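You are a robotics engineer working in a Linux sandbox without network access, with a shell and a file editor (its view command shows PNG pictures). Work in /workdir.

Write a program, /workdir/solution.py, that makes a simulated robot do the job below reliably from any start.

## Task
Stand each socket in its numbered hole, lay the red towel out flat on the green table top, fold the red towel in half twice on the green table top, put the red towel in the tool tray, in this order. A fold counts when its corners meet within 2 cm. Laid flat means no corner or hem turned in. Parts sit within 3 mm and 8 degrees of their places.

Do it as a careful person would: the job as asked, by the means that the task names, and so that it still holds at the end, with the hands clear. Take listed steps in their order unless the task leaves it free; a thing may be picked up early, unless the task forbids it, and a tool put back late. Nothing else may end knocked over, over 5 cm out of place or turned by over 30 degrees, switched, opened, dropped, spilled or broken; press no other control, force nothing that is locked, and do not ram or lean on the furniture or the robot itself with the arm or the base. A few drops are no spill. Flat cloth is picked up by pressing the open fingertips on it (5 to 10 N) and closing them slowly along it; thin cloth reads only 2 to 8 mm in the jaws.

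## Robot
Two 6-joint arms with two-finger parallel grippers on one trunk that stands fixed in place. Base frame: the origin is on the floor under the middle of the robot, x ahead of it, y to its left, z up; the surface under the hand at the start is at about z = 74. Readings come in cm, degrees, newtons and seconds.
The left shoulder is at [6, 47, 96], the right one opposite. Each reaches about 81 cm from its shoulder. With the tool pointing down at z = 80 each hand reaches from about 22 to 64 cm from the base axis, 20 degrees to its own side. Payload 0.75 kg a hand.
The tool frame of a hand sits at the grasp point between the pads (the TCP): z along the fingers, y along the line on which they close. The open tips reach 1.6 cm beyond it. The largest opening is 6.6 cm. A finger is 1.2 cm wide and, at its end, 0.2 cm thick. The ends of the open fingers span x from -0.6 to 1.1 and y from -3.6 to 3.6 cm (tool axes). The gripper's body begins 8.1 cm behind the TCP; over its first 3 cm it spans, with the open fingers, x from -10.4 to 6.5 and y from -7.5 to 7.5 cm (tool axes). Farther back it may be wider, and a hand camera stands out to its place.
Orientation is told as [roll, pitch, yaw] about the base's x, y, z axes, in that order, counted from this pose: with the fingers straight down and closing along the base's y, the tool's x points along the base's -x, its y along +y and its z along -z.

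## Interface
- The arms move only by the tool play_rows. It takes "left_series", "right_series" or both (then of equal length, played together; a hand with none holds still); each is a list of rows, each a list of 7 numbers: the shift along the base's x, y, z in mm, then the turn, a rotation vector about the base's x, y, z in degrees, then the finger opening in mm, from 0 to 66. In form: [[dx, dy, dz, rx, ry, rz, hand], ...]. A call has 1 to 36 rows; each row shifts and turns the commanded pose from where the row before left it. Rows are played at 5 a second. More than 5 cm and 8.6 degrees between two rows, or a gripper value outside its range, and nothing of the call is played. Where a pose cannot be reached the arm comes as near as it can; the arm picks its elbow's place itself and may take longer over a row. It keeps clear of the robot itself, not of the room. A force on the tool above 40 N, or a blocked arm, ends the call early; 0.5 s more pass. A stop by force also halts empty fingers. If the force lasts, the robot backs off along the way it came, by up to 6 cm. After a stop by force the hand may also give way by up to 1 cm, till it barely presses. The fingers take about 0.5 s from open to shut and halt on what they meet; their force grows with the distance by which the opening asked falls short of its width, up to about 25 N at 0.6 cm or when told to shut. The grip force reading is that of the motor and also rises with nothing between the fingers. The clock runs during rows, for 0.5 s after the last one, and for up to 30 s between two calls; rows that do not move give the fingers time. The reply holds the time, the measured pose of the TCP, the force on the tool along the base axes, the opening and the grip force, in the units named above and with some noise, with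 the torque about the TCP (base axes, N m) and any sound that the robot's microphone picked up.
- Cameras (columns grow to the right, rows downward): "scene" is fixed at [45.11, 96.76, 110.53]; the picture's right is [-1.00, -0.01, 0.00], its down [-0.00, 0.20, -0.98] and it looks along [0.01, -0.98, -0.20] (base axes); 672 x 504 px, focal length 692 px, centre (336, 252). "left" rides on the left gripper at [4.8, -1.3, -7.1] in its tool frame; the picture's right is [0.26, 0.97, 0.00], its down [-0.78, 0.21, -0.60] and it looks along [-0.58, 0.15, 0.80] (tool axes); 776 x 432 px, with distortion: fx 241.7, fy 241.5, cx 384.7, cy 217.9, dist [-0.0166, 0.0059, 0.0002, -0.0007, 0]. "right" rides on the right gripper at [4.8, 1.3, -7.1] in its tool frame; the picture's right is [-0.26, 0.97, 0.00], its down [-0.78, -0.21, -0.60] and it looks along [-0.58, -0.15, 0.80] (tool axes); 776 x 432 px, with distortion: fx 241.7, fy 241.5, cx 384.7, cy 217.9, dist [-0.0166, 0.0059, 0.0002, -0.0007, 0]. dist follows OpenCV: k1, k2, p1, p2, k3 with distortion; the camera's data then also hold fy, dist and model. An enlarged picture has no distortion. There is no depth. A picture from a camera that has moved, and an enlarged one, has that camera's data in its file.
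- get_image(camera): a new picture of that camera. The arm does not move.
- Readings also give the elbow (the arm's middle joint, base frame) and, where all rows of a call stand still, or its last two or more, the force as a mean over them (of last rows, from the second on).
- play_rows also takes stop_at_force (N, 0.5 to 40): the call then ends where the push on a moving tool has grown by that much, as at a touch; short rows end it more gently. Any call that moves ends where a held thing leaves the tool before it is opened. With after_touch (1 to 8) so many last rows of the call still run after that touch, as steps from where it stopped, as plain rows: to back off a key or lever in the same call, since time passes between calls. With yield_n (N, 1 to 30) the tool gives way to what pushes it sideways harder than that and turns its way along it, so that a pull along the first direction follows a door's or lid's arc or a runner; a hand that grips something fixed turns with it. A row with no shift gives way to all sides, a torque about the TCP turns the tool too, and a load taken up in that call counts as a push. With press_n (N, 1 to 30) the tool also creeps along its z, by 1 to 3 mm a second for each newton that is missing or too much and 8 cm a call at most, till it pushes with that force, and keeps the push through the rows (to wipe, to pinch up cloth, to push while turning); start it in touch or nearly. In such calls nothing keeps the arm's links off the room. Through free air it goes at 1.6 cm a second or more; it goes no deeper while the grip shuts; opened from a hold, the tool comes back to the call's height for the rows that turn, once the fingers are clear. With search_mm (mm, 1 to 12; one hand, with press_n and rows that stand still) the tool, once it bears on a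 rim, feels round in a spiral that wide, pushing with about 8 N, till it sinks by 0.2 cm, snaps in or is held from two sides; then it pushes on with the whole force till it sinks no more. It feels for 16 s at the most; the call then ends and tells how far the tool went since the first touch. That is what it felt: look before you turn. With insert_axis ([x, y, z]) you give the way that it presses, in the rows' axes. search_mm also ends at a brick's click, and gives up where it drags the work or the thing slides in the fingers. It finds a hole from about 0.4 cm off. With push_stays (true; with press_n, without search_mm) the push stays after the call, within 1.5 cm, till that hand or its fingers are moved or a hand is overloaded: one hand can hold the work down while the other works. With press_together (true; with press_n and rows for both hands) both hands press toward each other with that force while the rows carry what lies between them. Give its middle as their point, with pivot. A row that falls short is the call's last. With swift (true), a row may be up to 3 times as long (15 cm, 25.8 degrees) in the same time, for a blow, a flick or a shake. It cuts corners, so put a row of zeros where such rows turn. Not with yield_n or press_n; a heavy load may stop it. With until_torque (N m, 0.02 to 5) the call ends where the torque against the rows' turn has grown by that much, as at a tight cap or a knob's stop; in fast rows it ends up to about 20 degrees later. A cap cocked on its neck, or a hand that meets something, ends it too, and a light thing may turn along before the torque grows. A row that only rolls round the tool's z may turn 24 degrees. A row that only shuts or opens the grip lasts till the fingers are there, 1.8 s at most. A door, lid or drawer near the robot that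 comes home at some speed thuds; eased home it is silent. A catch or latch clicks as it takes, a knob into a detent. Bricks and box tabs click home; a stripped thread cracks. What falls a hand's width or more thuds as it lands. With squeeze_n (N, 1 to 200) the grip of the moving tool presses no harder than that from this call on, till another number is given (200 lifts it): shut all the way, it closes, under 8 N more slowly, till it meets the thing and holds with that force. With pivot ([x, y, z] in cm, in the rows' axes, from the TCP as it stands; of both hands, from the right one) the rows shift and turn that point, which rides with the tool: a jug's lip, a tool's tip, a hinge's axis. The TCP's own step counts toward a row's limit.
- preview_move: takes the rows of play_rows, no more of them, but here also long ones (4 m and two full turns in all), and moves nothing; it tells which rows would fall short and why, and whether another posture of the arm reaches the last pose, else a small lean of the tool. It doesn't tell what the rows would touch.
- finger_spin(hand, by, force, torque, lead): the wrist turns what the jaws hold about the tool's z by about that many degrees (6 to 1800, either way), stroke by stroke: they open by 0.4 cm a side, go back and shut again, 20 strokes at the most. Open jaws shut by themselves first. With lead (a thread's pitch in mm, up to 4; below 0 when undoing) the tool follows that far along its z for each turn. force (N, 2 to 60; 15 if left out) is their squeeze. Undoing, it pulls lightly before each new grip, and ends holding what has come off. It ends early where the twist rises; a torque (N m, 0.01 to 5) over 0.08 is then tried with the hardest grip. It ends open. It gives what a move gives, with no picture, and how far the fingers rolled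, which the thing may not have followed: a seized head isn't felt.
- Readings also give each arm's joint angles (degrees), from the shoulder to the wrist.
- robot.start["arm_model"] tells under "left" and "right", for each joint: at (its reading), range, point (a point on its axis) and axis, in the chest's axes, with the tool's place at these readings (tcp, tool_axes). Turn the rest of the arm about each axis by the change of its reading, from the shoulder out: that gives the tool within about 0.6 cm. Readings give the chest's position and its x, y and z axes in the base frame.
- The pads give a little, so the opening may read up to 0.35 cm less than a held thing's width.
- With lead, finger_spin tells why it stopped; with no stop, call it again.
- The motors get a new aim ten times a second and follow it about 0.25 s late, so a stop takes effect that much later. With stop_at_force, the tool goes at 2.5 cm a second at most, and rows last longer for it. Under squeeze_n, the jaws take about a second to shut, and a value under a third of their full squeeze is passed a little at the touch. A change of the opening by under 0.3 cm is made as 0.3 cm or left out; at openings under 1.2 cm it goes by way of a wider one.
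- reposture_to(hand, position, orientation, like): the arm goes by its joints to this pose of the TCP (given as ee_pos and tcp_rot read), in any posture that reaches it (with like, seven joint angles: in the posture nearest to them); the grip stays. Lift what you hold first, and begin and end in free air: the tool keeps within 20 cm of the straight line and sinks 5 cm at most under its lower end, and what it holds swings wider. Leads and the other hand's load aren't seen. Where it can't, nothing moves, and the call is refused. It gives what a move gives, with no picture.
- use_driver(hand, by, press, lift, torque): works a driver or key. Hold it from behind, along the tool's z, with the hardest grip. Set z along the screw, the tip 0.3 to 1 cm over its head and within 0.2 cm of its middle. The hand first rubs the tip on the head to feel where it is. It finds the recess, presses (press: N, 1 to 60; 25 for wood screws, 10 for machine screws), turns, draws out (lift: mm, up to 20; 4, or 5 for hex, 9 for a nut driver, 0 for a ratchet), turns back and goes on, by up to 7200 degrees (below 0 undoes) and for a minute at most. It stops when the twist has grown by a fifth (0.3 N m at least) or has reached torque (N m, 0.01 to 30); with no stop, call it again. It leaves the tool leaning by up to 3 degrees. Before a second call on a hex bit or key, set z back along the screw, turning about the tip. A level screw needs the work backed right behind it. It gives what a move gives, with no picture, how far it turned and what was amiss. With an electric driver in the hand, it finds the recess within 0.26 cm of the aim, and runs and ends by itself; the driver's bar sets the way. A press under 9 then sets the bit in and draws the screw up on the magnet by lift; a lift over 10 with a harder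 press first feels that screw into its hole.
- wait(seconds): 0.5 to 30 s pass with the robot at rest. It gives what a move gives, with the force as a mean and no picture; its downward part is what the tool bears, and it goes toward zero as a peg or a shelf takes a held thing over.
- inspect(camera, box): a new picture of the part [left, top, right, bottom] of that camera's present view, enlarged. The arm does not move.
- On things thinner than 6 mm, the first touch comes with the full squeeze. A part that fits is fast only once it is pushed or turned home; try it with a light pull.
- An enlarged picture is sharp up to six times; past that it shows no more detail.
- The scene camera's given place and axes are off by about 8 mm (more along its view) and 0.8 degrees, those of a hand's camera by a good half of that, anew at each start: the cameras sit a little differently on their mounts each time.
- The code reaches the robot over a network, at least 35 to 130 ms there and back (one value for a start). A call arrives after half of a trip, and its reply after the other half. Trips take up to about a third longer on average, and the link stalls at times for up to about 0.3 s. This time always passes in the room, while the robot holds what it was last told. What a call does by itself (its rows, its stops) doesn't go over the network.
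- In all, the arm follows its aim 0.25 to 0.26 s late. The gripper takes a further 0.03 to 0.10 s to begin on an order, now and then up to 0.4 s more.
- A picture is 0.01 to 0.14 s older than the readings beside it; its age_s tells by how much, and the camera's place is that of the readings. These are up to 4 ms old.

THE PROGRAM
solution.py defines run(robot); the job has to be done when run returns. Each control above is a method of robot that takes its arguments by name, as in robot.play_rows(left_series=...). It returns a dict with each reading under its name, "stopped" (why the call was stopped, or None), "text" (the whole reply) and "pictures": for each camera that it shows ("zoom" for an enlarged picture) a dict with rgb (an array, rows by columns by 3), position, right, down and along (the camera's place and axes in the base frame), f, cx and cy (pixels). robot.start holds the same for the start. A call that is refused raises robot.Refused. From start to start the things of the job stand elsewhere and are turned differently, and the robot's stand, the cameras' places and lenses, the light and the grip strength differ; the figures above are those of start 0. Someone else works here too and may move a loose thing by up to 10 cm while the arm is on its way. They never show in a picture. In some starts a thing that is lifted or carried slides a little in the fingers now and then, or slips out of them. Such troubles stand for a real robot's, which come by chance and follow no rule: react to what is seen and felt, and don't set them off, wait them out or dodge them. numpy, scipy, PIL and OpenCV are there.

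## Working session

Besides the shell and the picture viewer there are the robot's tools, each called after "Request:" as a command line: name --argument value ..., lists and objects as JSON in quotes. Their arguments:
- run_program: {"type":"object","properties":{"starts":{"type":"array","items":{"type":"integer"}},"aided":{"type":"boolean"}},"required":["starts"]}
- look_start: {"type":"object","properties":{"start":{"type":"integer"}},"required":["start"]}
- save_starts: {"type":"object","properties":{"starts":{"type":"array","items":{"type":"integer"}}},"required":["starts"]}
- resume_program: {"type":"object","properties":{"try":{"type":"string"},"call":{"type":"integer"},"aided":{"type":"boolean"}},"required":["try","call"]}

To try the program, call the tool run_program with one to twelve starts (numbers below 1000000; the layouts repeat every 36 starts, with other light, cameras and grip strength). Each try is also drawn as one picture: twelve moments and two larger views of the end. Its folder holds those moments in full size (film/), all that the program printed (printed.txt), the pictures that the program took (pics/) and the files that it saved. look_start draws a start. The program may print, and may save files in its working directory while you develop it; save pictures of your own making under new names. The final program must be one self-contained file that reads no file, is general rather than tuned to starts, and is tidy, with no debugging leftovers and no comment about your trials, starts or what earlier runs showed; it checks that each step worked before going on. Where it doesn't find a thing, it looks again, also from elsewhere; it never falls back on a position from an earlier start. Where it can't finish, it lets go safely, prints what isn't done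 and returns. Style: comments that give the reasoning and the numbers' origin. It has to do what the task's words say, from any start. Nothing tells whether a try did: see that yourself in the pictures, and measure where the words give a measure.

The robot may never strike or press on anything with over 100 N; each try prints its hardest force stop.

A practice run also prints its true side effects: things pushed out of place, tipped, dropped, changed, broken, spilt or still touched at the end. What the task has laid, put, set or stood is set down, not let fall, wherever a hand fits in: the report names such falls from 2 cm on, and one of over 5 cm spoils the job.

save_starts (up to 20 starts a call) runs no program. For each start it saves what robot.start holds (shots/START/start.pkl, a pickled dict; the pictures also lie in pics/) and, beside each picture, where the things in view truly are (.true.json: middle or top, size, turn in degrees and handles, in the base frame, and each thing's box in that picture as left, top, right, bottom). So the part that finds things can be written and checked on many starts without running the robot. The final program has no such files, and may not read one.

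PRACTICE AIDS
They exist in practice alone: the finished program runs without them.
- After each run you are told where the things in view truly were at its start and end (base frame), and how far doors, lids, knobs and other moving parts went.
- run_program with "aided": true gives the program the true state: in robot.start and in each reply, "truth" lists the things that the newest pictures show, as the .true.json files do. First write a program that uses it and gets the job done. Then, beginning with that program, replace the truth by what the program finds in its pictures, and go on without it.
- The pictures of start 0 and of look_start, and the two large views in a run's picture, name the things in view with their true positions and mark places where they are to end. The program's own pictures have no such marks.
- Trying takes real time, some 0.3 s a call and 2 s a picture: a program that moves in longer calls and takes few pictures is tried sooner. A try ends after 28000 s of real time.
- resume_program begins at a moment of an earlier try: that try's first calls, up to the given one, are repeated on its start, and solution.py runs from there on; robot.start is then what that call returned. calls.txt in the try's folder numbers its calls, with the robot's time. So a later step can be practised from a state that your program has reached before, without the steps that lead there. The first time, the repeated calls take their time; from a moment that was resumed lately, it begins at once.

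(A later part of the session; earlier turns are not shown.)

```bash
cd /workdir/dev && sed -n 1,400p p4_towel.py
```

```text
from p3_sockets import *  # dev


# ---------------------------------------------------------------------------- seeing the towel

CLOTH = TABLE + 0.15                # the top of one flat layer
FLAT = np.array([29.3, 39.3])       # depth and width of the flat towel's outline, measured in pictures
CLOTH_PLAN = Plan((20, -64), (90, 46), 0.15)


def cloth_and_bare(view):
    """Which cells of the plan a view shows red, and which it shows as table, tray or block."""
    free, (hue, saturation, value) = unhidden(view), view.colours()
    other = view.green() | ((hue > 24) & (saturation > 0.4) & (value > 0.15))
    return [(view.from_above(CLOTH_PLAN, CLOTH, np.float32(mask & free)) > 0.5) & view.sees(CLOTH_PLAN, TABLE, 1.6)
            for mask in (view.red(), other)]


def blurred(image, weight, cells):
    """An image's local mean over the cells that have weight."""
    weight = np.float32(weight)
    return cv2.GaussianBlur(image * weight, (0, 0), cells) / (cv2.GaussianBlur(weight, (0, 0), cells) + 1e-6)


def quadrilateral(line):
    """The corners where the four straight sides of a line meet, as [left, right][near, far]."""
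    corners = cv2.boxPoints(cv2.minAreaRect(line.astype(np.float32))).astype(float)
    for within in (3.0, 1.2, 0.8):
        sides = []
        for a, b in zip(corners, np.roll(corners, -1, 0)):
            along, off = own(np.r_[(a + b) / 2, bearing(b - a)], line).T
            points = line[(np.abs(off) < within) & (np.abs(along) < 0.42 * norm(b - a))]
            fit = cv2.fitLine(np.float32(points if len(points) > 8 else [a, b]), cv2.DIST_L1, 0, 0.01, 0.01).ravel()
            sides.append(np.r_[left_of(fit[:2]), -left_of(fit[:2]) @ fit[2:]])
        meets = np.cross(np.roll(sides, 1, 0), sides)
        corners = meets[:, :2] / (meets[:, 2:] + 1e-9)
    return np.array([side[np.argsort(side[:, 0])] for side in corners[np.argsort(-corners[:, 1])].reshape(2, 2, 2)])


class Tip:
    """A point of the outline that sticks out; oddness tells how unlike a free corner it looks."""

    def __init__(self, index, place, inward, oddness):
        self.index, self.place, self.inward, self.oddness = index, place, inward, oddness


class Outline:
    """The towel as it lies, or the part of it in a region of the plan. It covers what no view shows bare."""

    STEP = 0.25     # between the points of the line

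    def __init__(self, views, region=True):
        plan = CLOTH_PLAN
        red, bare = zip(*map(cloth_and_bare, views))
        cloth = np.any(red, 0) & ~np.any(bare, 0) & region
        cloth = cv2.morphologyEx(np.uint8(cloth), cv2.MORPH_CLOSE, disc(2))
        contour = max(cv2.findContours(cloth, cv2.RETR_EXTERNAL, cv2.CHAIN_APPROX_NONE)[0], key=cv2.contourArea, default=None)
        self.area = 0 if contour is None else cv2.contourArea(contour) * plan.cell ** 2
        if self.area < 60:      # a third of the tightest heap
            raise Trouble("the towel was not found")
        self.mask = cv2.drawContours(np.zeros_like(cloth), [contour], -1, 1, -1)
        self.middle = plan.points[self.mask > 0].mean(0)
        line = ndimage.gaussian_filter1d(plan.place(contour[:, 0, ::-1]), 1.0, axis=0, mode="wrap")
        line = np.r_[line, line[:1]]
        length = np.r_[0, np.cumsum(norm(np.diff(line, axis=0)))]
        self.line = np.stack([np.interp(np.arange(0, length[-1], self.STEP), length, each) for each in line.T], -1)
        self.corners = quadrilateral(self.line)
        outward, leftward = self.corners[:, 1] - self.corners[:, 0], self.corners[0] - self.corners[1]
        self.depths, self.widths = norm(outward), norm(leftward)
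        self.outward, self.leftward = unit(outward.sum(0)), unit(leftward.sum(0))
        self.dent = norm(self.corners[:, :, None] - self.line).min(-1).max()
        self.ripple = self.shading(views, red)

    def shading(self, views, reds):
        """How much the brightness varies within a cm: by 1% on a flat layer, by 5 to 15% on folds."""
        inside, total, count = cv2.erode(self.mask, disc(3)) > 0, 0, 0
        for view, red in zip(views, reds):
            seen = inside & (cv2.erode(cv2.morphologyEx(np.uint8(red), cv2.MORPH_CLOSE, disc(6)), disc(2)) > 0)
            light = np.log(view.from_above(CLOTH_PLAN, CLOTH).astype(np.float32).sum(2) + 15)
            total, count = total + seen * np.abs(blurred(light, seen, 1.5) - blurred(light, seen, 5)), count + seen
        return blurred(np.float32(total / np.maximum(count, 1)), count > 0, 7)

    def roughness(self, points):
        """About 0 on flat cloth and 2 on a bunch."""
        return np.log(CLOTH_PLAN.sample(self.ripple, points).mean() / 0.015 + 0.2)

    def bends(self, span):
        """At each point of the outline, the inner angle between chords of this length, and the way in."""
        steps = int(span / self.STEP)
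        ahead, behind = (unit(np.roll(self.line, k, 0) - self.line) for k in (-steps, steps))
        angle = (bearing(behind.T) - bearing(ahead.T)) % (2 * np.pi)
        return angle / DEG, direction(bearing(ahead.T) + angle / 2).T

    def tips(self):
        """A free corner is square both close by and farther off, and lies flat."""
        (angle, inward), (wide, _) = self.bends(3.0), self.bends(6.0)
        return [Tip(i, self.line[i], inward[i], (min(abs(angle[i] - 95), 40) + min(abs(wide[i] - 92), 40)) / 40
                    + 0.3 * self.roughness(self.line[i] + np.outer(np.arange(1, 7), inward[i])))
                for i in np.flatnonzero((angle == ndimage.minimum_filter1d(angle, 17, mode="wrap")) & (angle < 150))]

    def promise(self, a, b):
        """How likely two tips are to be the ends of one hem, as log odds: the outline between them
        is then flat, has no kinks and is as long as a side. Fitted to some 3000 pairs of tips."""
        count = len(self.line)
        first, last = min((a.index, b.index), (b.index, a.index), key=lambda ends: (ends[1] - ends[0]) % count)
        arc = (first + np.arange((last - first) % count + 1)) % count
        length, chord = norm(np.diff(self.line[np.r_[arc[::8], last]], axis=0)).sum(), norm(a.place - b.place)
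        kinks = self.bends(3.0)[0][arc[10:-10]] - 180
        odds = (4.5 - a.oddness - b.oddness - 1.2 * self.roughness(self.line[arc]) - 0.4 * min(np.abs(FLAT - 0.8 - length).min(), 5)
                - 0.03 * min(np.abs(kinks).max(), 60) - 0.05 * max(kinks.max() - 40, 0) - 1.5 * max(chord - 41, 0))
        # Only a long hem leaves the towel lying crosswise, where there is room for all of it.
        return odds + np.interp(self.area, [800, 1000], [0, 2]) * (chord > 34)

    def measures(self, depth, width, dent):
        """Whether the outline is a full rectangle, with its sides along x and along y within these limits."""
        return self.dent < dent and all(low < size < high for sizes, (low, high) in
                                        ((self.depths, depth), (self.widths, width)) for size in sizes)

    def is_flat(self, slack=0.4):
        """Square corners show a dent of 0.6 to 0.9, as the picture rounds them. One that is turned in
        by a step of the weave shows 1.3, and a turned hem takes more than 1 off a side."""
        return (self.area > (0.986 - 0.04 * slack) * FLAT.prod()
                and self.measures((28.55 - slack, 31), (38.55 - slack, 41), 1.0 + slack))

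    def is_strip(self, slack=0.0):
        """Layers that miss each other by 2 cm make the outline 1 cm deeper across the fold; along
        it, they make it 1 to 2 cm wider and notch its corners."""
        return self.measures((13.8 - slack, 15.45 + slack), (38.2 - 2 * slack, 40.15 + slack), 1.3 + slack)

    def is_quarter(self, slack=0.0):
        """Likewise for the second fold, whose bend takes up 0.2 of the width."""
        return self.measures((13.3 - slack, 16.2 + slack), (18.2 - slack, 20.3 + slack), 1.5 + slack)

    def is_doubled(self):
        """A neat rectangle of little more than half the towel's area has two layers or more."""
        return self.area < 0.58 * FLAT.prod() and self.dent < 2.5 and self.area > 0.92 * self.depths.mean() * self.widths.mean()

    def side(self, facing):
        """The two ends and the outward normal of the side that faces most nearly this way."""
        sides = [(self.corners[:, 1], self.outward), (self.corners[:, 0], -self.outward),
                 (self.corners[0], self.leftward), (self.corners[1], -self.leftward)]
        return max(sides, key=lambda side: side[1] @ facing)

    def has_moved(self, view):
        """Whether a later view shows bare table well inside the outline."""
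        return (cloth_and_bare(view)[1] & (cv2.erode(self.mask, disc(6)) > 0)).sum() * CLOTH_PLAN.cell ** 2 > 6


# ---------------------------------------------------------------------------- grips on cloth

MIDDLE = 1.0                # y on which the towel is worked, clear of the tray and the block
HAND_GAP = 3.5              # the robot itself stops hands that are within 1.3 by hand_gap()
# How wide the jaws start: at a corner as wide as they can, which holds best. The cloth bends
# in steps of about 2.1, so for a fold they start just wide enough for a ridge of one step a side.
CORNER_PINCH, FOLD_PINCH, EDGE_PINCH = 6.3, 5.0, 4.8
# At an edge of two layers, the inner finger stands 0.4 higher than the table. Level jaws catch only
# the upper layer, then; rolled by this much, the outer finger reaches the table and catches both.
BOTH_LAYERS = 7 * DEG
HOLDS = 0.1                 # one layer reads 0.17 in the jaws, and none reads 0
FIRM = 15.0                 # N; the full squeeze reads 20 to 33


def tipped(tip, axes):
    """The pose that has the fingertips at tip."""
    return tip - TIP * axes[:, 2], axes


def shifted(pose, shift):
    return pose[0] + shift, pose[1]


def reaching(arm, tip, heading, tilt):
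    """A pose in free air with the fingertips at tip. The hand has this heading and tilt, and then
    leans away from the shoulder, or swings toward the arm's own line, as little as it must."""
    tip = np.array(tip, float)
    radial = arm.radial(tip)
    out, poses = at_height(left_of(direction(radial)), 0), []
    for lean, swing in sorted(itertools.product(np.arange(-30, 71, 2.5) * DEG, np.arange(0, 61, 15) * DEG),
                              key=lambda turns: abs(turns[0]) + 1.5 * turns[1]):
        poses.append(tipped(tip, turn(-lean * out) @ hand_axes(heading + swing * np.sign(wrap(radial - heading)), tilt)))
        if arm.margin(poses[-1]) > 3 * DEG:
            return poses[-1]
    return max(poses, key=arm.margin)


def reaching_look(arm, place, roll):
    """A pose for looking down from a place, leaning out as little as it must."""
    poses = [looking(arm, place, tilt, roll) for tilt in range(-5, 65, 5)]
    return next((pose for pose in poses if arm.margin(pose) > 8 * DEG), poses[-1])


class Grip:
    """A pinch, the fingertips width apart either side of place. gather is the way that the hand goes
    as the jaws close: the finger toward the towel's bulk then stands still. roll lowers the other one."""

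    def __init__(self, arm, place, heading, tilt, width, gather, cost=0.0):
        self.arm, self.place, self.heading, self.tilt = arm, place, heading, tilt
        self.width, self.gather, self.cost, self.roll = width, gather, cost, 0.0

    def way(self):
        """The way in space that the hand goes as the jaws close, with the lower fingertip on the table."""
        return at_height(self.gather, -np.sin(self.roll) * self.width / 2)

    def pose(self, height, gathered=0.0):
        """The pose with the lower fingertip at this height."""
        axes = turn(self.roll * np.cross(at_height(unit(self.gather), 0), UP)) @ hand_axes(self.heading, self.tilt)
        return tipped(at_height(self.place, TABLE + height - self.way()[2]) + gathered * self.way(), axes)

    def margin(self):
        return min(self.arm.margin(self.pose(*at)) for at in ((-1.8, 0), (-1.8, 1), (4, 1)))

    def holding_at(self, place, height, spin=0.0):
        return reaching(self.arm, at_height(place, TABLE + height), self.heading + spin, self.tilt)

    def turned(self, spin):
        return Grip(self.arm, self.place, self.heading + spin, self.tilt, self.width, about_z(spin)[:2, :2] @ self.gather)

    def undoing(self, place):
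        """The grip that undoes this one at a place. It starts a little toward the bulk, which lays
        the corner outward, and is tilted, or else swung, as little as the reach needs."""
        radial, grips = self.arm.radial(place), []
        for share, tilt in itertools.product(np.linspace(1, 0, 9), sorted(np.arange(0, 36, 5) * DEG, key=lambda t: abs(t - self.tilt))):
            heading = radial + share * wrap(self.heading - radial)
            grips.append(Grip(self.arm, place + 0.6 * self.gather, heading, tilt, self.width, -1.9 * self.gather))
            if grips[-1].margin() > 0:
                return grips[-1]
        return max(grips, key=Grip.margin)


class Hands:
    """Pinching, carrying and laying cloth, with one hand or both."""

    def __init__(self, rig, tray, block):
        self.rig, self.tray, self.block = rig, tray, block

    # ------------------------------------------------------------ choosing grips

    def unobstructed(self, grip):
        """Whether a grip keeps off the table's edge, the wall, the tray's rim and the block with its sockets."""
        points = hand_points(grip.pose(0), grip.width)
        near = ((np.abs(beyond(self.tray, TRAY_SIZE, points)) < 1.5) & (points[:, 2] < TRAY_RIM + 1)
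                | (beyond(self.block, BLOCK_SIZE, points) < 1.5) & (points[:, 2] < BLOCK_TOP + SOCKET_HEIGHT))
        return points[:2, 0].min() > self.rig.front + 0.5 and self.rig.wall_gap(grip.pose(0)) > 1 and not near.any()

    def grips_at(self, arm, place, across, width, gathers=False, cost=0.0, least_tilt=0.0):
        """The grips that an arm can take at a place, closing along the angle across; the best come first."""
        found = []
        for side in (-1, 1):
            swing = wrap(across + side * np.pi / 2 - arm.radial(place))
            for tilt in np.arange(least_tilt, 36 * DEG, 5 * DEG) if abs(swing) < 120 * DEG else ():
                grip = Grip(arm, place, arm.radial(place) + swing, tilt, width, gathers * width / 2 * direction(across),
                            cost + 0.5 * tilt + 0.2 * abs(swing))
                if grip.margin() > 0 and self.unobstructed(grip):
                    found.append(grip)
                    break
        return sorted(found, key=lambda grip: grip.cost)

    def corner_grips(self, arm, tip, least_tilt=0.0):
        """Grips with the outer finger just inside a corner, best closing along its diagonal: a ridge
        along a hem would tuck the whole hem in."""
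        found = []
        for off in np.arange(-45, 46, 15) * DEG:
            across = bearing(tip.inward) + off
            place = tip.place + 1.7 * tip.inward + CORNER_PINCH / 2 * direction(across)
            found += self.grips_at(arm, place, across, CORNER_PINCH, True, 2 * abs(off), least_tilt)
        return sorted(found, key=lambda grip: grip.cost)

    def edge_grips(self, arm, edge, normal, width=EDGE_PINCH):
        """The best grip, if any, with the outer finger just off an edge, which it pushes up against the inner one."""
        return self.grips_at(arm, edge - (width / 2 - 0.8) * normal, bearing(-normal), width, True)[:1]

    def pair(self, choices, end):
        """The best two grips that the hands can take together, carry side by side and undo at x = end,
        keeping apart. choices(arm, least_tilt) gives a hand's grips; tilting parts the hands' backs."""
        rig = self.rig
        pairs = [two for tilt in (0, 20 * DEG, 30 * DEG) for two in itertools.product(*[choices(arm, tilt) for arm in rig.arms])]
        for a, b in sorted(pairs, key=lambda two: two[0].cost + two[1].cost):
            line = a.place + a.gather - b.place - b.gather
            spin, half = wrap(np.pi / 2 - bearing(line)), max(norm(line) - 1, 16) / 2
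            side_by_side = [(grip.turned(spin), MIDDLE + grip.arm.side * half) for grip in (a, b)]

            def key_poses():
                yield [grip.pose(0, 1) for grip in (a, b)]
                yield from zip(*[grip.arm.by_joints(grip.pose(6)) for grip in (a, b)])
                for x, height in ((rig.front - 3, 20), (45, 20), (65, 25), (end, 3)):
                    yield [grip.holding_at((x, y), height) for grip, y in side_by_side]
                yield [grip.undoing(np.array([end, y])).pose(0) for grip, y in side_by_side]

            if (all(-150 * DEG < grip.arm.side * grip.heading < 70 * DEG for grip, _ in side_by_side)
                    and all(rig.hand_gap(*two) > HAND_GAP for two in key_poses())):
                return [a, b]
        return None

    # ------------------------------------------------------------ taking hold and letting go

    def holding(self, grips):
        return all(grip.arm.opening > HOLDS for grip in grips)

    def hover(self, grips, outline):
        """Bring the open hands over their grips; True if the towel still lies as it did."""
        rig, arms = self.rig, [grip.arm for grip in grips]
        ways = {arm: arm.by_joints(looking(arm, (36, 32 * arm.side, 100))) for arm in rig.arms}
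        ways.update({grip.arm: grip.arm.by_joints(grip.holding_at(grip.place, 9)) for grip in grips})
        rig.move(ways, speed=20, openings={grip.arm: grip.width for grip in grips}, rest=1)
        there = all(norm(grip.arm.tip()[:2] - grip.place) < 2.5 for grip in grips)
        moved = any(outline.has_moved(rig.look(arm)) for arm in arms)
        if moved or not there: note('HOVER', there, moved)  # dev
        return there and not moved

    def press_down(self, grips, force):
        """Press the fingertips on the table; gives how far each hand is held back. The shoulder is a
        spring, of 19000 / reach^2 N for each cm. It alone is aimed lower, so the jaws stay level."""
        depths = {grip.arm: force * norm(grip.place - grip.arm.shoulder[:2]) ** 2 / 19000 for grip in grips}
        self.rig.move({grip.arm: [grip.arm.dipped(grip.pose(0.2 + 0.8 * np.sin(grip.tilt)), depths[grip.arm])] for grip in grips},
                      speed=3, rest=1)
        return depths

    def ease_off(self, depths, height):
        """Take the pressure off, and rise by height."""
        self.rig.move({arm: [shifted(arm.dipped(arm.pose(), -depth), height * UP)] for arm, depth in depths.items()}, speed=5)

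    def slide_jaws(self, grips, openings):
        """Take the jaws through openings, while the hands go their gathering way in step with them."""
        shares = np.abs(np.subtract(openings, grips[0].arm.asked)) / grips[0].width
        self.rig.play({grip.arm: grip.arm.rows([shifted(grip.arm.pose(), share * grip.way()) for share in shares])
                       for grip in grips}, {grip.arm: openings for grip in grips})

    def pinch(self, grips, force):
        """Press the open fingertips on the cloth and close them along it; True if all hold."""
        rig = self.rig
        rig.move({grip.arm: [grip.pose(3)] for grip in grips}, speed=8)
        rig.move({grip.arm: [grip.pose(1.2)] for grip in grips}, speed=5)
        depths = self.press_down(grips, force)
        for grip in grips:  # dev
            grip.log = dict(arm=grip.arm.name, call=CLOCK[1], tilt=round(grip.tilt / DEG), short=depths[grip.arm], off=grip.arm.tip() - at_height(grip.place, TABLE), heading=grip.heading, place=grip.place, before=tw(None), press=force, gather=grip.gather)  # dev
        self.slide_jaws(grips, [*np.linspace(grips[0].width, 1.4, 7)[1:], 0.0, 0.0])
        for grip in grips: grip.log.update(shut=grip.arm.opening, shuttip=grip.arm.tip(), shutc=tw(None))  # dev
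        self.ease_off(depths, 0.3)
        for grip in grips: grip.log.update(tries=[(grip.arm.opening, grip.arm.squeeze)], eased=grip.arm.tip())  # dev
        # Jaws that the table's friction has halted keep a weak squeeze until they are told to shut anew.
        for slack in (0.1, 0.4, 0.4):
            weak = [grip.arm for grip in grips if grip.arm.squeeze < FIRM and self.holding([grip])]
            if weak:
                rig.jaws({arm: [max(arm.opening + slack, 0.35), 0.0, 0.0] for arm in weak})
                for grip in grips: grip.arm in weak and grip.log['tries'].append((grip.arm.opening, grip.arm.squeeze))  # dev
        for grip in grips: grip.log.update(lifted=grip.arm.opening, corners=tw(None))  # dev
        note('pinch', *[(g.log['arm'], int(g.heading / DEG), g.log['tilt'], g.log['shut'], g.log['lifted'], g.arm.squeeze) for g in grips], force, *[g.log['tries'] for g in grips]); tw('pinched')  # dev
        for grip in grips: keep('grip' + grip.arm.name, grip.log)  # dev
        return self.holding(grips)

    def unpinch(self, grips):
        """Undo the pinches: press on the table and open the jaws along it, which draws each ridge flat."""
        grips = [grip.undoing(grip.arm.tip()[:2]) for grip in grips]
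        self.rig.move({grip.arm: [grip.pose(0.8)] for grip in grips}, speed=5)
        depths = self.press_down(grips, 4.0)
        tw('pressed')  # dev
        self.slide_jaws(grips, [*np.linspace(1.0, grips[0].width, 6), grips[0].width])
        tw('opened')  # dev
        self.ease_off(depths, 4)
        self.lift_off(grips)

    def let_go(self, grips):
        """Open the jaws where they are: a fold's ridge is to stay."""
        self.rig.jaws({grip.arm: [2.0, 4.0] for grip in grips})
        self.rig.move({grip.arm: [shifted(grip.arm.pose(), 4 * UP)] for grip in grips}, speed=5)
        self.lift_off(grips)

    def lift_off(self, grips):
        tw('left')  # dev
        self.rig.move({grip.arm: [grip.holding_at(grip.arm.tip(), 12)] for grip in grips}, speed=15)

    def give_up(self, grips):
        """Lower whatever the hands still hold to the table, well inside its edge, and let go."""
        rig, held = self.rig, [grip for grip in grips if self.holding([grip])]
        low = max(grip.arm.tip()[2] for grip in grips) < TABLE + 8
        if len(held) == 1 and not low:
            return self.trail(held[0])
        if held and not low:
            self.carry(held, [[grip.holding_at((np.clip(grip.arm.tip()[0], rig.front + 14, 54), grip.arm.tip()[1]), height)
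                               for height in (8, 2.5)] for grip in held], speed=10)
        if held:
            self.unpinch(held)
        self.lift_off(grips)

    # ------------------------------------------------------------ carrying and laying

    def carry(self, grips, ways, **options):
        """Take the grips along their ways ([pose, ...] for each); True if the towel came along."""
        return self.rig.move({grip.arm: way for grip, way in zip(grips, ways)}, **options) and self.holding(grips)

    def lay(self, grips, ends, toward, stops):
        """Take the grips through stops, each a way short of their ends and a height."""
        def through(stops, **options):
            return self.carry(grips, [[grip.holding_at(end - short * toward, height) for short, height in stops]
                                      for grip, end in zip(grips, ends)], **options)

        # The hands' lean changes along the way, so it is worked out anew for every 5 cm.
        way = np.concatenate([np.linspace(a, b, 2 + int(norm(np.subtract(b, a)) / 5))[1:] for a, b in zip(stops, stops[1:-1])])
        held = through(stops[:1], speed=12, rest=3)
        tw('hanging')  # dev
```

```bash
cd /workdir/dev && sed -n 400,800p p4_towel.py; cat p5_main.py hooks.py e22.py e24.py res.py | cut -c1-220
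```

```text
        tw('hanging')  # dev
        held = held and through(way, speed=9) and through(stops[-1:], speed=4)
        tw('down')  # dev
        return held

    def drag_over_edge(self, grips, ends, hanging, height):
        """Let the cloth hang down past the table's near edge and drag it up over that edge: its hem
        never has to land on end, and what still hangs keeps the rest taut."""
        run = np.mean(ends, 0)[0] - self.rig.front + 3.5
        return self.lay(grips, ends, np.array([1, 0]),
                        [(run, hanging + 2.5), (run, hanging - 5), (run - 5, hanging - 6), (2, height + 1.2), (0, height)])

    def touch_down(self, grips, ends, toward, hanging, run, height):
        """Land the hem at a flat angle, so that it trails, and lay the rest behind the hands. Where the
        run is shorter than the cloth, a step back half way takes up the rest in a soft pleat."""
        pleat = max(hanging + 4 - run, 0) / 2
        half = (run - 7 - pleat) / 2
        return self.lay(grips, ends, toward,
                        [(run, hanging + 2), (run - 7, hanging - 2.5), (half, (hanging + pleat) / 2),
                         (half + pleat, (hanging - pleat) / 2), (2, height + 1.2), (0, height)])

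    def trail(self, grip):
        """Let the towel hang from one hand and draw it out across the table, so that its corners part."""
        arm, other = grip.arm, next(arm for arm in self.rig.arms if arm is not grip.arm)
        note('TRAIL', arm.name)  # dev
        self.rig.go(other, *other.by_joints(looking(other, (36, 38 * other.side, 104))), speed=20, opening=FULL_OPEN)
        grip = grip.turned(wrap(-0.25 * np.pi * arm.side - grip.heading))
        self.carry([grip], [[grip.holding_at(arm.tip(), 30)]], speed=14)
        if self.lay([grip], [np.array([43, MIDDLE + 22 * arm.side])], np.array([0, arm.side]), [(30, 32), (2, 4), (0, 2.5)]):
            self.unpinch([grip])
        else:
            self.let_go([grip])

    def stretch(self, grips):
        """Part the hands until the cloth between them holds them back, then slacken it; gives their distance.
        Free arms keep step within 0.2; a lag of 0.8 is about 3 N."""
        rig, lag, width = self.rig, 0, 0

        def part(by):
            before = norm(rig.left.tip() - rig.right.tip())
            rig.move({arm: [shifted(arm.pose(), [0, arm.side * by / 2, 0])] for arm in rig.arms}, speed=4, rest=1)
            return before, norm(rig.left.tip() - rig.right.tip())

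        while lag < 0.8 and width < 46 and self.holding(grips):
            before, width = part(2.0)
            lag = max(lag + 1.9 - (width - before), 0)
        return part(-lag - 1.0)[1]


# ---------------------------------------------------------------------------- the towel

class Towel(Hands):
    """Lays the towel flat, folds it twice and puts it in the tray."""

    def __init__(self, rig, tray, block):
        super().__init__(rig, tray, block)
        self.outline = None
        self.missed = np.zeros((0, 2))      # tips at which a pinch has failed since the towel last moved
        self.drags = 0                      # one-handed drags in a row
        self.turned = 0.0                   # by how much the spreadings have turned the towel
        self.uses = np.zeros(4)             # how much each hem has been held of late
        self.taut = False                   # whether the last spreading ended with a drag over the table's edge
        self.peels = 0                      # tries at opening a folded towel
        self.rounds = 0                     # moves of the towel in all

    def look(self, near=MIDDLE):
        """See the towel from four places, which between them leave nothing hidden by the fingers.
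        If it is not where it was expected (y = near), look again where it is, or to both sides."""
        rig, sides = self.rig, [-22, 20, MIDDLE]
        for _ in range(5):
            views = []
            for x, y, roll in ((43, 16, 30), (38, 15, -30)):
                poses = {arm: reaching_look(arm, (x, near + arm.side * y, 105), arm.side * roll) for arm in rig.arms}
                for arm in rig.arms:
                    rig.unwind(arm, poses[arm])
                rig.move({arm: arm.by_joints(poses[arm]) for arm in rig.arms}, speed=20, rest=2,
                         openings=dict.fromkeys(rig.arms, FULL_OPEN))
                views += [rig.look(arm) for arm in rig.arms]
            try:
                self.outline = Outline(views)
            except Trouble:
                if not sides:
                    raise
                near = sides.pop(0)
                continue
            o = self.outline; keep('outline', (o.line, 4)); note('OUTLINE area', int(o.area), 'middle', o.middle, o.depths, o.widths, o.dent, 0 if o.is_flat() else 1 if o.is_strip() else 2 if o.is_quarter() else None); tw('seen')  # dev
            if abs(np.clip(self.outline.middle[1], -22, 20) - near) < 13:
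                return
            near = np.clip(self.outline.middle[1], -22, 20)

    # ------------------------------------------------------------ laying out

    def hem(self, a, b):
        """Which of the towel's four hems two tips would be the ends of, told by the way they face."""
        across = left_of(a.place - b.place)
        return round((bearing(across * np.sign(across @ (a.inward + b.inward))) - self.turned) / (np.pi / 2)) % 4

    def promise(self, a, b):
        """A hem's promise, less for tips that were missed, and for a hem that has been held of late:
        what one way of laying has left turned in, only another way brings out."""
        misses = sum((norm(self.missed - tip.place) < 4).sum() for tip in (a, b))
        return self.outline.promise(a, b) - 0.8 * misses - 2.5 * self.uses[self.hem(a, b)]

    def far_end(self, hanging):
        """The x at which hands that lay outward end: the hem then lies on the table, if they reach so far."""
        return min(self.rig.front + 3 + hanging, 59)

    def spreading_grips(self, a, b):
        """Grips for two tips, and whether the towel is then laid outward: it keeps the same side up,
        as turning it over would turn the held hem back."""
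        for left, right in sorted([(a, b), (b, a)], key=lambda two: two[1].place[1] - two[0].place[1]):
            outward = (left.inward + right.inward) @ left_of(left.place - right.place) > 0
            grips = unit(left.place - right.place)[1] > -0.4 and self.pair(
                lambda arm, tilt: self.corner_grips(arm, left if arm is self.rig.left else right, tilt),
                self.far_end(28) if outward else self.rig.front + 9)
            if grips:
                return grips, outward
        return None

    def spread(self, grips, outward, hem):
        """Lift the towel by two pinches, stretch it between them and lay it down."""
        rig = self.rig
        line, centre = (rig.left.tip() - rig.right.tip())[:2], (rig.left.tip() + rig.right.tip())[:2] / 2
        spin, width = wrap(np.pi / 2 - bearing(line)), max(norm(line) - 1.0, 16)

        def rising(grip, share):
            half = (norm(line) + share * (width - norm(line))) / 2 * direction(bearing(line) + share * spin)
            place = centre + share * ((42 if outward else 50, MIDDLE) - centre) + grip.arm.side * half
            return grip.holding_at(place, 4 + 22 * np.sqrt(share), share * spin)

        note('spread', outward, int(spin / DEG), *[int((g.heading + spin) / DEG) for g in grips])  # dev
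        if not self.carry(grips, [[rising(grip, share) for share in (0, 0.1, 0.4, 0.7, 1)] for grip in grips], speed=12):
            return self.give_up(grips)
        grips = [grip.turned(spin) for grip in grips]
        width = self.stretch(grips)
        inset = 1.2 + 2 * np.mean([np.abs(grip.gather) for grip in grips], axis=0)
        long_hem = width + 2 * inset[1] > FLAT.mean()
        note('eased', width, width + 2 * inset[1], rig.left.opening, rig.right.opening); tw('taut')  # dev
        hanging = FLAT[0 if long_hem else 1] - inset[0]
        end = self.far_end(hanging) if outward else rig.front + 4 + inset[0]
        ends = [np.array([end, MIDDLE + grip.arm.side * width / 2]) for grip in grips]
        if not self.holding(grips):
            laid = False
        elif outward and long_hem:
            laid = self.drag_over_edge(grips, ends, hanging, 2.5)
        else:
            laid = self.touch_down(grips, ends, np.array([1 if outward else -1, 0]), hanging,
                                   end - rig.front if outward else 70 - 0.4 * max(hanging - 26, 0) - end, 2.5)
        if not laid:
            return self.give_up(grips)
        self.uses = 0.6 * self.uses + np.eye(4)[hem]
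        self.turned, self.taut = np.pi * outward - hem * np.pi / 2, outward and long_hem
        self.unpinch(grips)

    def drag(self, grip, shift):
        """Drag the towel over the table by one pinch."""
        out = grip.place + shift - grip.arm.shoulder[:2]
        end = grip.arm.shoulder[:2] + unit(out) * min(norm(out), 63)
        end = np.maximum(end, [self.rig.front + 8, -24])
        note('DRAG', grip.arm.name, grip.place, end, label(grip.place - 1.5 * grip.gather))  # dev
        self.carry([grip], [[grip.holding_at(grip.arm.tip(), 4), grip.holding_at(end, 4), grip.holding_at(end, 2.5)]], speed=12)
        self.give_up([grip])

    def take(self, grips, tips):
        """Pinch at these tips; True if all hold. A miss is undone and remembered."""
        if self.hover(grips, self.outline):
            if self.pinch(grips, 6.0):
                self.missed, self.taut = np.zeros((0, 2)), False
                return True
            tips = [tip for tip, grip in zip(tips, grips) if not self.holding([grip])]
            self.unpinch(grips)
        self.missed = np.r_[self.missed, [tip.place for tip in tips]]
        return False

    def open_further(self):
        """One step toward a flat towel. Hung up by the two ends of any hem, it falls open. If the
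        best hems are out of reach, they are dragged nearer; with no hem at all, it is trailed."""
        outline, tips = self.outline, self.outline.tips()
        pairs = sorted(((self.promise(a, b), a, b) for a, b in itertools.combinations(tips, 2) if norm(a.place - b.place) > 16),
                       key=lambda pair: -pair[0])
        shift = (45, MIDDLE) - np.mean([outline.middle, *[(a.place + b.place) / 2 for _, a, b in pairs[:1]]], axis=0)
        may_drag = norm(shift) > 5 and self.drags < 2
        for promise, a, b in pairs:
            if may_drag and promise < pairs[0][0] - 1.2:
                break
            chosen = self.spreading_grips(a, b)
            if chosen:
                note('CHOSEN', promise, *[x for t in (a, b) for x in (t.place, t.oddness, label(t.place))], 'best', pairs[0][0], 'hem', self.hem(a, b), self.uses)  # dev
                self.drags = 0
                if self.take(chosen[0], sorted((a, b), key=lambda tip: norm(tip.place - chosen[0][0].place))):
                    self.spread(*chosen, self.hem(a, b))
                return
        # A drag pulls the foremost tip, as cloth cannot be pushed; a trail takes the likeliest corner.
        lead = unit(shift) / 6 * may_drag
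        for tip in sorted(tips, key=lambda tip: tip.oddness - tip.place @ lead + (norm(self.missed - tip.place) < 4).sum()):
            grips = sorted((grip for arm in self.rig.arms for grip in self.corner_grips(arm, tip)),
                           key=lambda grip: grip.cost + max(norm(grip.place + shift - grip.arm.shoulder[:2]) - 63, 0) / 5)[:1]
            if grips:
                self.drags = self.drags + 1 if may_drag else 0
                if self.take(grips, [tip]):
                    self.uses = np.zeros(4)
                    if may_drag:
                        self.drag(grips[0], shift)
                    else:
                        self.trail(grips[0])
                return
        raise Trouble("the towel lies out of reach")

    def peel(self):
        """Open a folded towel. A pinch would take all its layers, so the upper one is caught by its
        edge, next to a corner. The sides are tried in turn, first those that folding leaves open."""
        for facing in np.roll([(0, 1), (0, -1), (-1, 0), (1, 0)], -self.peels, axis=0):
            self.peels += 1
            ends, normal = self.outline.side(facing)
            edge = ends[0] + 3 * unit(ends[1] - ends[0])
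            for arm in sorted(self.rig.arms, key=lambda arm: norm(edge - arm.shoulder[:2])):
                grips = self.edge_grips(arm, edge, normal)
                if grips:
                    note('PEEL', arm.name, facing, edge)  # dev
                    if self.hover(grips, self.outline):
                        self.pinch(grips, 4.0)
                        self.uses = np.zeros(4)
                        return self.trail(grips[0]) if self.holding(grips) else self.unpinch(grips)
                    return None
        return self.open_further()

    # ------------------------------------------------------------ folding

    def fold_lengthwise(self):
        """The first fold: each hand pinches one end of the long middle line. Lifted by that ridge, the
        towel falls in half by itself; nothing has to be aimed at a corner, and no corner is creased.
        It is laid as far to the right as the tray allows, as the right hand makes the second fold."""
        rig, outline = self.rig, self.outline
        hanging = (FLAT[0] - FOLD_PINCH) / 2
        end = rig.front + 5 + hanging
        grips = self.pair(lambda arm, tilt: self.grips_at(
            arm, outline.corners[int(arm is rig.right)].mean(0) - arm.side * 1.8 * outline.leftward,
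            bearing(outline.outward), FOLD_PINCH, least_tilt=tilt), end)
        note('FOLD1', bool(grips))  # dev
        if not grips:
            return self.open_further()
        if not self.hover(grips, outline):
            return None
        if not self.pinch(grips, 7.0):
            return self.unpinch(grips)
        width = norm(rig.left.tip() - rig.right.tip())
        middle = max(placed(self.tray, border(TRAY_SIZE))[:, 1].max() + 5.5 + FLAT[1] / 2, -7)
        lifted = self.carry(grips, [[grip.holding_at(grip.arm.tip(), hanging + 3)] for grip in grips], speed=8, rest=1)
        tw('up')  # dev
        grips = [grip.turned(-bearing(outline.outward)) for grip in grips]
        if lifted and self.drag_over_edge(grips, [np.array([end, middle + grip.arm.side * width / 2]) for grip in grips], hanging, 2.2):
            return self.let_go(grips)
        return self.give_up(grips)

    def left_end(self, before, forward):
        """The middle of the strip's left end, seen by the left hand while the right one holds the other."""
        rig, arm = self.rig, self.rig.left
        # The fingers leave the picture free from 3 cm behind the camera to 17 cm ahead of it.
        rig.go(arm, *arm.by_joints(reaching(arm, at_height(before - 4.5 * forward, 100), bearing(-forward), 0)), speed=20, rest=2)
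        view = rig.look(arm)
< truncated lines 261-271 >
...= [(ends.mean(0), normal) for ends, normal in map(self.outline.side, ((0, -1), (0, 1)))]
        grips = self.edge_grips(arm, near, normal)
        note('FOLD2', bool(grips), near, far)  # dev
        if not grips:
            return self.peel()
        grip, = grips
        grip.roll = BOTH_LAYERS
        if not self.hover(grips, self.outline):
            return None
        if not self.pinch(grips, 4.0):
            return self.let_go(grips)
        self.rig.look(arm)  # dev
        # The cloth slides under the inner finger by chance amounts. Drawn taut, the strip tells by
        # its other end how much of its length is in the jaws.
        drawn = self.carry(grips, [[grip.holding_at(arm.tip(), 2.0), grip.holding_at(near + 1.5 * normal, 2.0)]], speed=6)
        start, seen = arm.tip()[:2], self.left_end(far, forward)
        bite = np.inf if seen is None else norm(far - near) - norm(seen - start)
        note('BITE', bite, 'tip', arm.tip(), 'seen', seen, 'was', far); tw('dragged')  # dev
        if not drawn or not -0.5 < bite < 5.5:
            return self.let_go(grips)
        end = seen - bite * unit(seen - start)
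        radius = norm(end - start) / 2
        arc = [grip.holding_at(start + share * (end - start), height) for share, height in (
            (0.02, 2.5), (0.25, 0.55 * radius), (0.5, 0.85 * radius), (0.75, 0.55 * radius), (0.97, 3.2))]
        if self.carry(grips, [arc], speed=8):
            self.carry(grips, [[grip.holding_at(end, 1.6)]], speed=4, rest=1)
        note('ARC', arm.tip(), end, np.arccos(-arm.pose()[1][2, 2]) / DEG); tw('down'); self.rig.look(arm)  # dev
        return self.let_go(grips)

    # ------------------------------------------------------------ into the tray

    def stow(self):
        """Take the folded towel by its second fold, which faces the tray, and draw it in over the rim.
        All four layers hang from that fold, so the drag keeps them in line."""
        rig = self.rig
        toward = max(direction(self.tray[2] + np.arange(4) * np.pi / 2).T, key=lambda way: -way[1])
        ends, normal = self.outline.side(toward)
        grips = self.edge_grips(rig.right, ends.mean(0), normal, 4.0)
        note('STOW', bool(grips), self.tray)  # dev
        if not grips:
            raise Trouble("the folded towel lies out of reach")
        if not self.hover(grips, self.outline):
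            return
        if self.pinch(grips, 4.0):
            grip, start = grips[0], rig.right.tip()[:2]
            grip.tilt, spin = 0, wrap(bearing(toward) - bearing(normal))
            # The towel's middle trails 8.3 behind the fingertips, and the hand is 7.5 wide to each side.
            end = np.maximum(self.tray[:2] + 8.3 * toward, [0, rig.wall + 8.5])
            run = (end - start) @ toward
            # It comes in line with the tray in the first half of the way, and trails straight in the second.
            way = [grip.holding_at(start, 3.5)] + [
                grip.holding_at(end - short * run * toward + aside * (start - end + run * toward), height, (1 - aside) * spin)
                for short, aside, height in ((0.9, 0.7, 4.5), (0.62, 0.05, 5.5), (0.4, 0, 5.5), (0.07, 0, 5), (0, 0, 2.2))]
            self.carry(grips, [way], speed=7, rest=1)
            tw('down')  # dev
        self.let_go(grips)

    def look_at_tray(self):
        """Find the tray anew; gives the towel's outline if it is in sight there."""
        views = tray_views(self.rig, self.tray)
        tray = find_tray(views)
        if tray is None:
            raise Trouble("the tray was not found")
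        self.tray = tray
        try:
            return Outline(views)
        except Trouble:
            return None

    # ------------------------------------------------------------ the three steps

    def count_round(self):
        self.rounds += 1
        if CLOCK[0] > self.limit: raise Trouble('time')  # dev
        if self.rounds > 60:
            raise Trouble("the towel does not come to lie as it should")

    def lay_flat(self):
        """Open the towel until it lies flat. A drag over the table's edge leaves it the smoothest, so
        that is to be the last move. The picture's measures are themselves uncertain by some mm, so
        the limits widen a little each time that the towel only just misses them."""
        near_misses, self.peels = 0, 0
        while not (self.outline.is_flat(min(0.1 * max(near_misses - 2, 0), 0.4)) and (self.taut or near_misses > 2)):
            self.count_round()
            near_misses += self.outline.is_flat()
            if self.outline.is_doubled():
                self.peel()
            else:
                self.open_further()
            self.look()
        note('FLAT')  # dev

    def fold_twice(self, slack):
        """Fold the flat towel twice; True if both folds have come out right."""
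        self.look_at_tray()
        while self.outline.is_flat():
            self.count_round()
            self.fold_lengthwise()
            self.look(-5)
            meet('fold1')  # dev
        folded = self.outline.is_strip(slack)
        # A bite that has failed may have left the strip's end a little ruffled.
        while folded and self.outline.is_strip(slack + 0.7):
            self.count_round()
            self.fold_crosswise()
            self.look(-2)
            meet('fold2')  # dev
        return folded and self.outline.is_quarter(slack)

    def put_away(self):
        """Put the folded towel in the tray; True if it lies there, still folded."""
        while self.outline.is_quarter(1.5):
            self.count_round()
            self.stow()
            seen = self.look_at_tray()
            meet('stow')  # dev
            if seen: note('OUTLINE area', int(seen.area), 'middle', seen.middle, seen.depths, seen.widths, seen.dent, 'beyond', beyond(self.tray, TRAY_SIZE, seen.line).max(), 2 if seen.is_quarter() else None)  # dev
            if seen and beyond(self.tray, TRAY_SIZE, seen.line).max() < 0.5 and seen.is_quarter(1.0):
                return True
            self.look(-22)
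        return False
from p4_towel import *  # dev


# ---------------------------------------------------------------------------- the whole job

STEPS = ("stand the sockets in their holes", "lay the towel out flat", "fold the towel twice", "put the towel in the tray")


def work(rig):
    """Do the job, and yield how many of its steps stand done whenever that changes.
    A fold that has gone wrong is opened again, and the towel is begun anew."""
    sockets = Sockets(rig, survey(rig))
    sockets.run()
    note('SOCKETS DONE astray', sockets.home - sockets.block[:2])  # dev
    towel = Towel(rig, sockets.tray, sockets.block)
    towel.limit = CLOCK[0] + LIMIT  # dev
    yield 1
    towel.look(-14)
    for attempt in itertools.count():
        towel.lay_flat()
        yield 2
        if towel.fold_twice(slack=0.1 * attempt):
            yield 3
            if towel.put_away():
                yield 4
                return
        yield 1


def stand_clear(rig):
    """Set down whatever a hand still holds, open both hands and lift them away."""
    for arm in rig.arms:
        if arm.asked < HOLDS < arm.opening:
            rig.go(arm, shifted(arm.pose(), (TABLE + 1 - arm.tip()[2]) * UP), speed=2.5, stop_at_force=12)
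            rig.jaws({arm: [min(arm.opening + 2, FULL_OPEN)] * 2})
    rig.move({arm: [shifted(arm.pose(), max(TABLE + 12 - arm.tip()[2], 0) * UP)] for arm in rig.arms})
    rig.move({arm: arm.by_joints(looking(arm, (36, 30 * arm.side, 102))) for arm in rig.arms},
             openings=dict.fromkeys(rig.arms, FULL_OPEN))


def run(robot):
    rig, done = Rig(robot), 0
    try:
        for done in work(rig):
            pass
        print("Done: the sockets stand in their holes, and the towel lies folded in the tray.")
    except (Trouble, robot.Refused) as trouble:
        print("Stopped: %s. Not done: %s." % (trouble, "; ".join(STEPS[done:])))
    finally:
        stand_clear(rig)
from p1_core import *  # dev

import pickle, time, os, sys, traceback
np.set_printoptions(precision=2, suppress=True, linewidth=220)
LOG = []; T0 = time.time(); CLOCK = [0.0, 0]; TRUTH = {}
def note(*a):
    a = ['%.2f' % x if isinstance(x, (float, np.floating)) else x for x in a]
    with open('notes.txt', 'a') as f: print('[c%d t%.0f w%.0f]' % (CLOCK[1], CLOCK[0], time.time() - T0), *a, file=f)
class Recorder:
    def __init__(s, robot):
        s.robot = robot; s.start = robot.start; s.Refused = robot.Refused; s.last = robot.start
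        LOG.append(('start', {}, robot.start))
        for t in robot.start.get('truth', []): TRUTH[t['name']] = t
    def __getattr__(s, name):
        def call(**k):
            r = getattr(s.robot, name)(**k); CLOCK[1] += 1
            if 't' in r: CLOCK[0] = r['t']
            if 'left_ee_pos' in r: s.last = r
            for t in r.get('truth', []): TRUTH[t['name']] = t
            q = dict(r)
            if r.get('pictures'): q['pictures'] = {c: {d: e for d, e in p.items() if d != 'rgb'} for c, p in r['pictures'].items()}
            LOG.append((name, k, q))
            if r.get('stopped'): note('STOPPED', r['stopped'])
            for key in r:
                if 'out of reach' in key or 'sound' in key: note('KEY', key, r[key])
            return r
        return call
def tw(tag):
    t = TRUTH.get('red towel')
    if not t: return None
    if tag: note(tag, *[(k, v) if k not in ('own_corners', 'lies_open', 'top_z') else v for k, v in t.items() if k not in ('name', 'box', 'corners', 'centre')])
    return np.array(t['own_corners'])
STATE = {}
def keep(tag, thing):
    STATE[(CLOCK[1], tag)] = pickle.dumps(thing)
def dump():
    pickle.dump(LOG, open('log.pkl', 'wb')); pickle.dump(STATE, open('state.pkl', 'wb'))
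def harness(job):
    def run(robot):
        try: job(Recorder(robot))
        except Exception: note(traceback.format_exc()); print(traceback.format_exc()[-600:])
        dump(); print('calls', CLOCK[1], 't', CLOCK[0], 'wall %.0f' % (time.time() - T0))
    return run
def label(place):
    c = tw(None)
    if c is None: return None
    d = np.linalg.norm(c[:, :2] - place, axis=1)
    return int(d.argmin()) if d.min() < 2.5 else None
def meet(tag):
    c = tw(None)
    if c is None: return
    z = c[:, 2]; c = c[:, :2]
    note('MEET', tag, 'a', c[0] - c[1], c[3] - c[2], 'b', c[0] - c[3], c[1] - c[2], 'max', np.linalg.norm(c[:, None] - c, axis=-1).max(), 'z', z)

LIMIT = 620
whole = run
def job(robot):
    keep('start', robot.start)
    whole(robot)
run = harness(job)
from p4_towel import *  # dev
from hooks import *  # dev

class T(Towel):
    def fold_crosswise(self):
        arm = self.rig.right
        (near, normal), (far, forward) = [(ends.mean(0), normal) for ends, normal in map(self.outline.side, ((0, -1), (0, 1)))]
        grips = self.edge_grips(arm, near, normal, V['width'])
        note('FOLD2', bool(grips), near, far)
        grip, = grips
        grip.roll = V['roll'] * DEG
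        self.hover(grips, self.outline)
        if not self.pinch(grips, 4.0):
            return self.let_go(grips)
        drawn = self.carry(grips, [[grip.holding_at(arm.tip(), 2.0), grip.holding_at(near + 1.5 * normal, 2.0)]], speed=6)
        start, seen = arm.tip()[:2], self.left_end(far, forward)
        bite = np.inf if seen is None else norm(far - near) - norm(seen - start)
        note('BITE', bite, 'tip', arm.tip(), 'seen', seen, 'was', far); tw('dragged')
        end = seen - (bite - V['over']) * unit(seen - start) - [V['nearer'], 0]
        radius = norm(end - start) / 2
        for share, height in V['arc']:
            self.carry(grips, [[grip.holding_at(start + share * (end - start), height if height > 1 else height * radius)]], speed=8)
            note('at', share, arm.tip()); tw('arc')
            if share in (0.25, 1.0) or 0.85 < share < 0.95:
                self.rig.look(arm)
                if share == 0.25 and tw(None)[np.argsort(tw(None)[:, 1])[:2], 2].min() < 75:
                    self.carry(grips, [[grip.holding_at(start, 1.6)]], speed=8)
                    note('LEFT BEHIND')
                    return self.let_go(grips)
        return self.let_go(grips)

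    def stow(self):
        rig = self.rig
        toward = max(direction(self.tray[2] + np.arange(4) * np.pi / 2).T, key=lambda way: -way[1])
        ends, normal = self.outline.side(toward)
        grips = self.edge_grips(rig.right, ends.mean(0), normal, V['swidth'])
        note('STOW', bool(grips), self.tray, ends.mean(0))
        grips[0].roll = V['sroll'] * DEG
        self.hover(grips, self.outline)
        if self.pinch(grips, V['sforce']):
            rig.look(rig.right)
            grip, start = grips[0], rig.right.tip()[:2]
            grip.tilt, spin = 0, wrap(bearing(toward) - bearing(normal))
            end = np.maximum(self.tray[:2] + 8.3 * toward, [0, rig.wall + 8.5])
            run = (end - start) @ toward
            way = [grip.holding_at(start, 3.5)] + [
                grip.holding_at(end - short * run * toward + aside * (start - end + run * toward), height, (1 - aside) * spin)
                for short, aside, height in ((0.9, 0.7, 4.5), (0.62, 0.05, 5.5), (0.4, 0, 5.5), (0.07, 0, 5), (0, 0, 2.2))]
            self.carry(grips, [way[:3]], speed=7, rest=1)
            tw('mid'); rig.look(rig.right)
            self.carry(grips, [way[3:]], speed=7, rest=1)
            tw('down')
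        self.let_go(grips)

def job(robot):
    rig = resumed(robot)
    t = T(rig, np.array([41, -47.2, 1.47]), np.array([71, -38.2, 1.7, 76.6, 0, 0]))
    t.look(-5)
    for _ in range(3):
        if t.outline.is_strip(1.0):
            t.fold_crosswise(); t.look(-2); meet('fold2')
    if t.outline.is_quarter(1.5):
        t.stow(); t.look_at_tray(); meet('stow')
    print(''.join(l.split('] ', 1)[1][:150].rstrip() + '\n' for l in open('notes.txt') if l.split()[3] in ('MEET', 'BITE', 'pinch', 'LEFT', 'STOPPED')))

run = harness(job)

import base64, zlib
RESUME = pickle.loads(zlib.decompress(base64.b64decode('eJyMvAV0W4mWJZpiSEGY4ziJnThmZltmWWa2YyZZkklmZpJlyZIsi5nJAltm5pgSOwxV9aree79/d8/vmZ5eM9O9Zq35s94/Sqpev57u/qu1bqmuri6dc/bZZ28pcs+nzMTLH52yPDoZdnbkS9WNVTWtzgUl+Dq0c1Vj
def resumed(robot):
    now = robot.start
    key = min(RESUME, key=lambda k: abs(k[4] - now['t']) + norm(np.array(k[:4]) - (now['left_ee_pos'][:2] + now['right_ee_pos'][:2])))
    s = RESUME[key]; robot.start = s['start']; keep('start', s['start']); keep('errors', s['errors']); keep('resumed', dict(call=s['call']))
    for k, v in s['truth'].items(): TRUTH.setdefault(k, v)
    rig = Rig(robot); rig.wall, rig.front = s['wall'], s['front']; note('RESUMED', s['name'], s['call']); note('wall', rig.wall, rig.front)
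    for arm, e, b in zip(rig.arms, s['errors'], s['balance']):
        arm.errors, arm.balance = e, b; arm.read = np.array(now[arm.name + '_joint angles'])[MOVING_JOINTS] * DEG * arm.signs; arm.take(now)
        arm.asked = 0.0 if arm.opening < 1.5 else arm.opening
    rig.saved = s
    return rig
```

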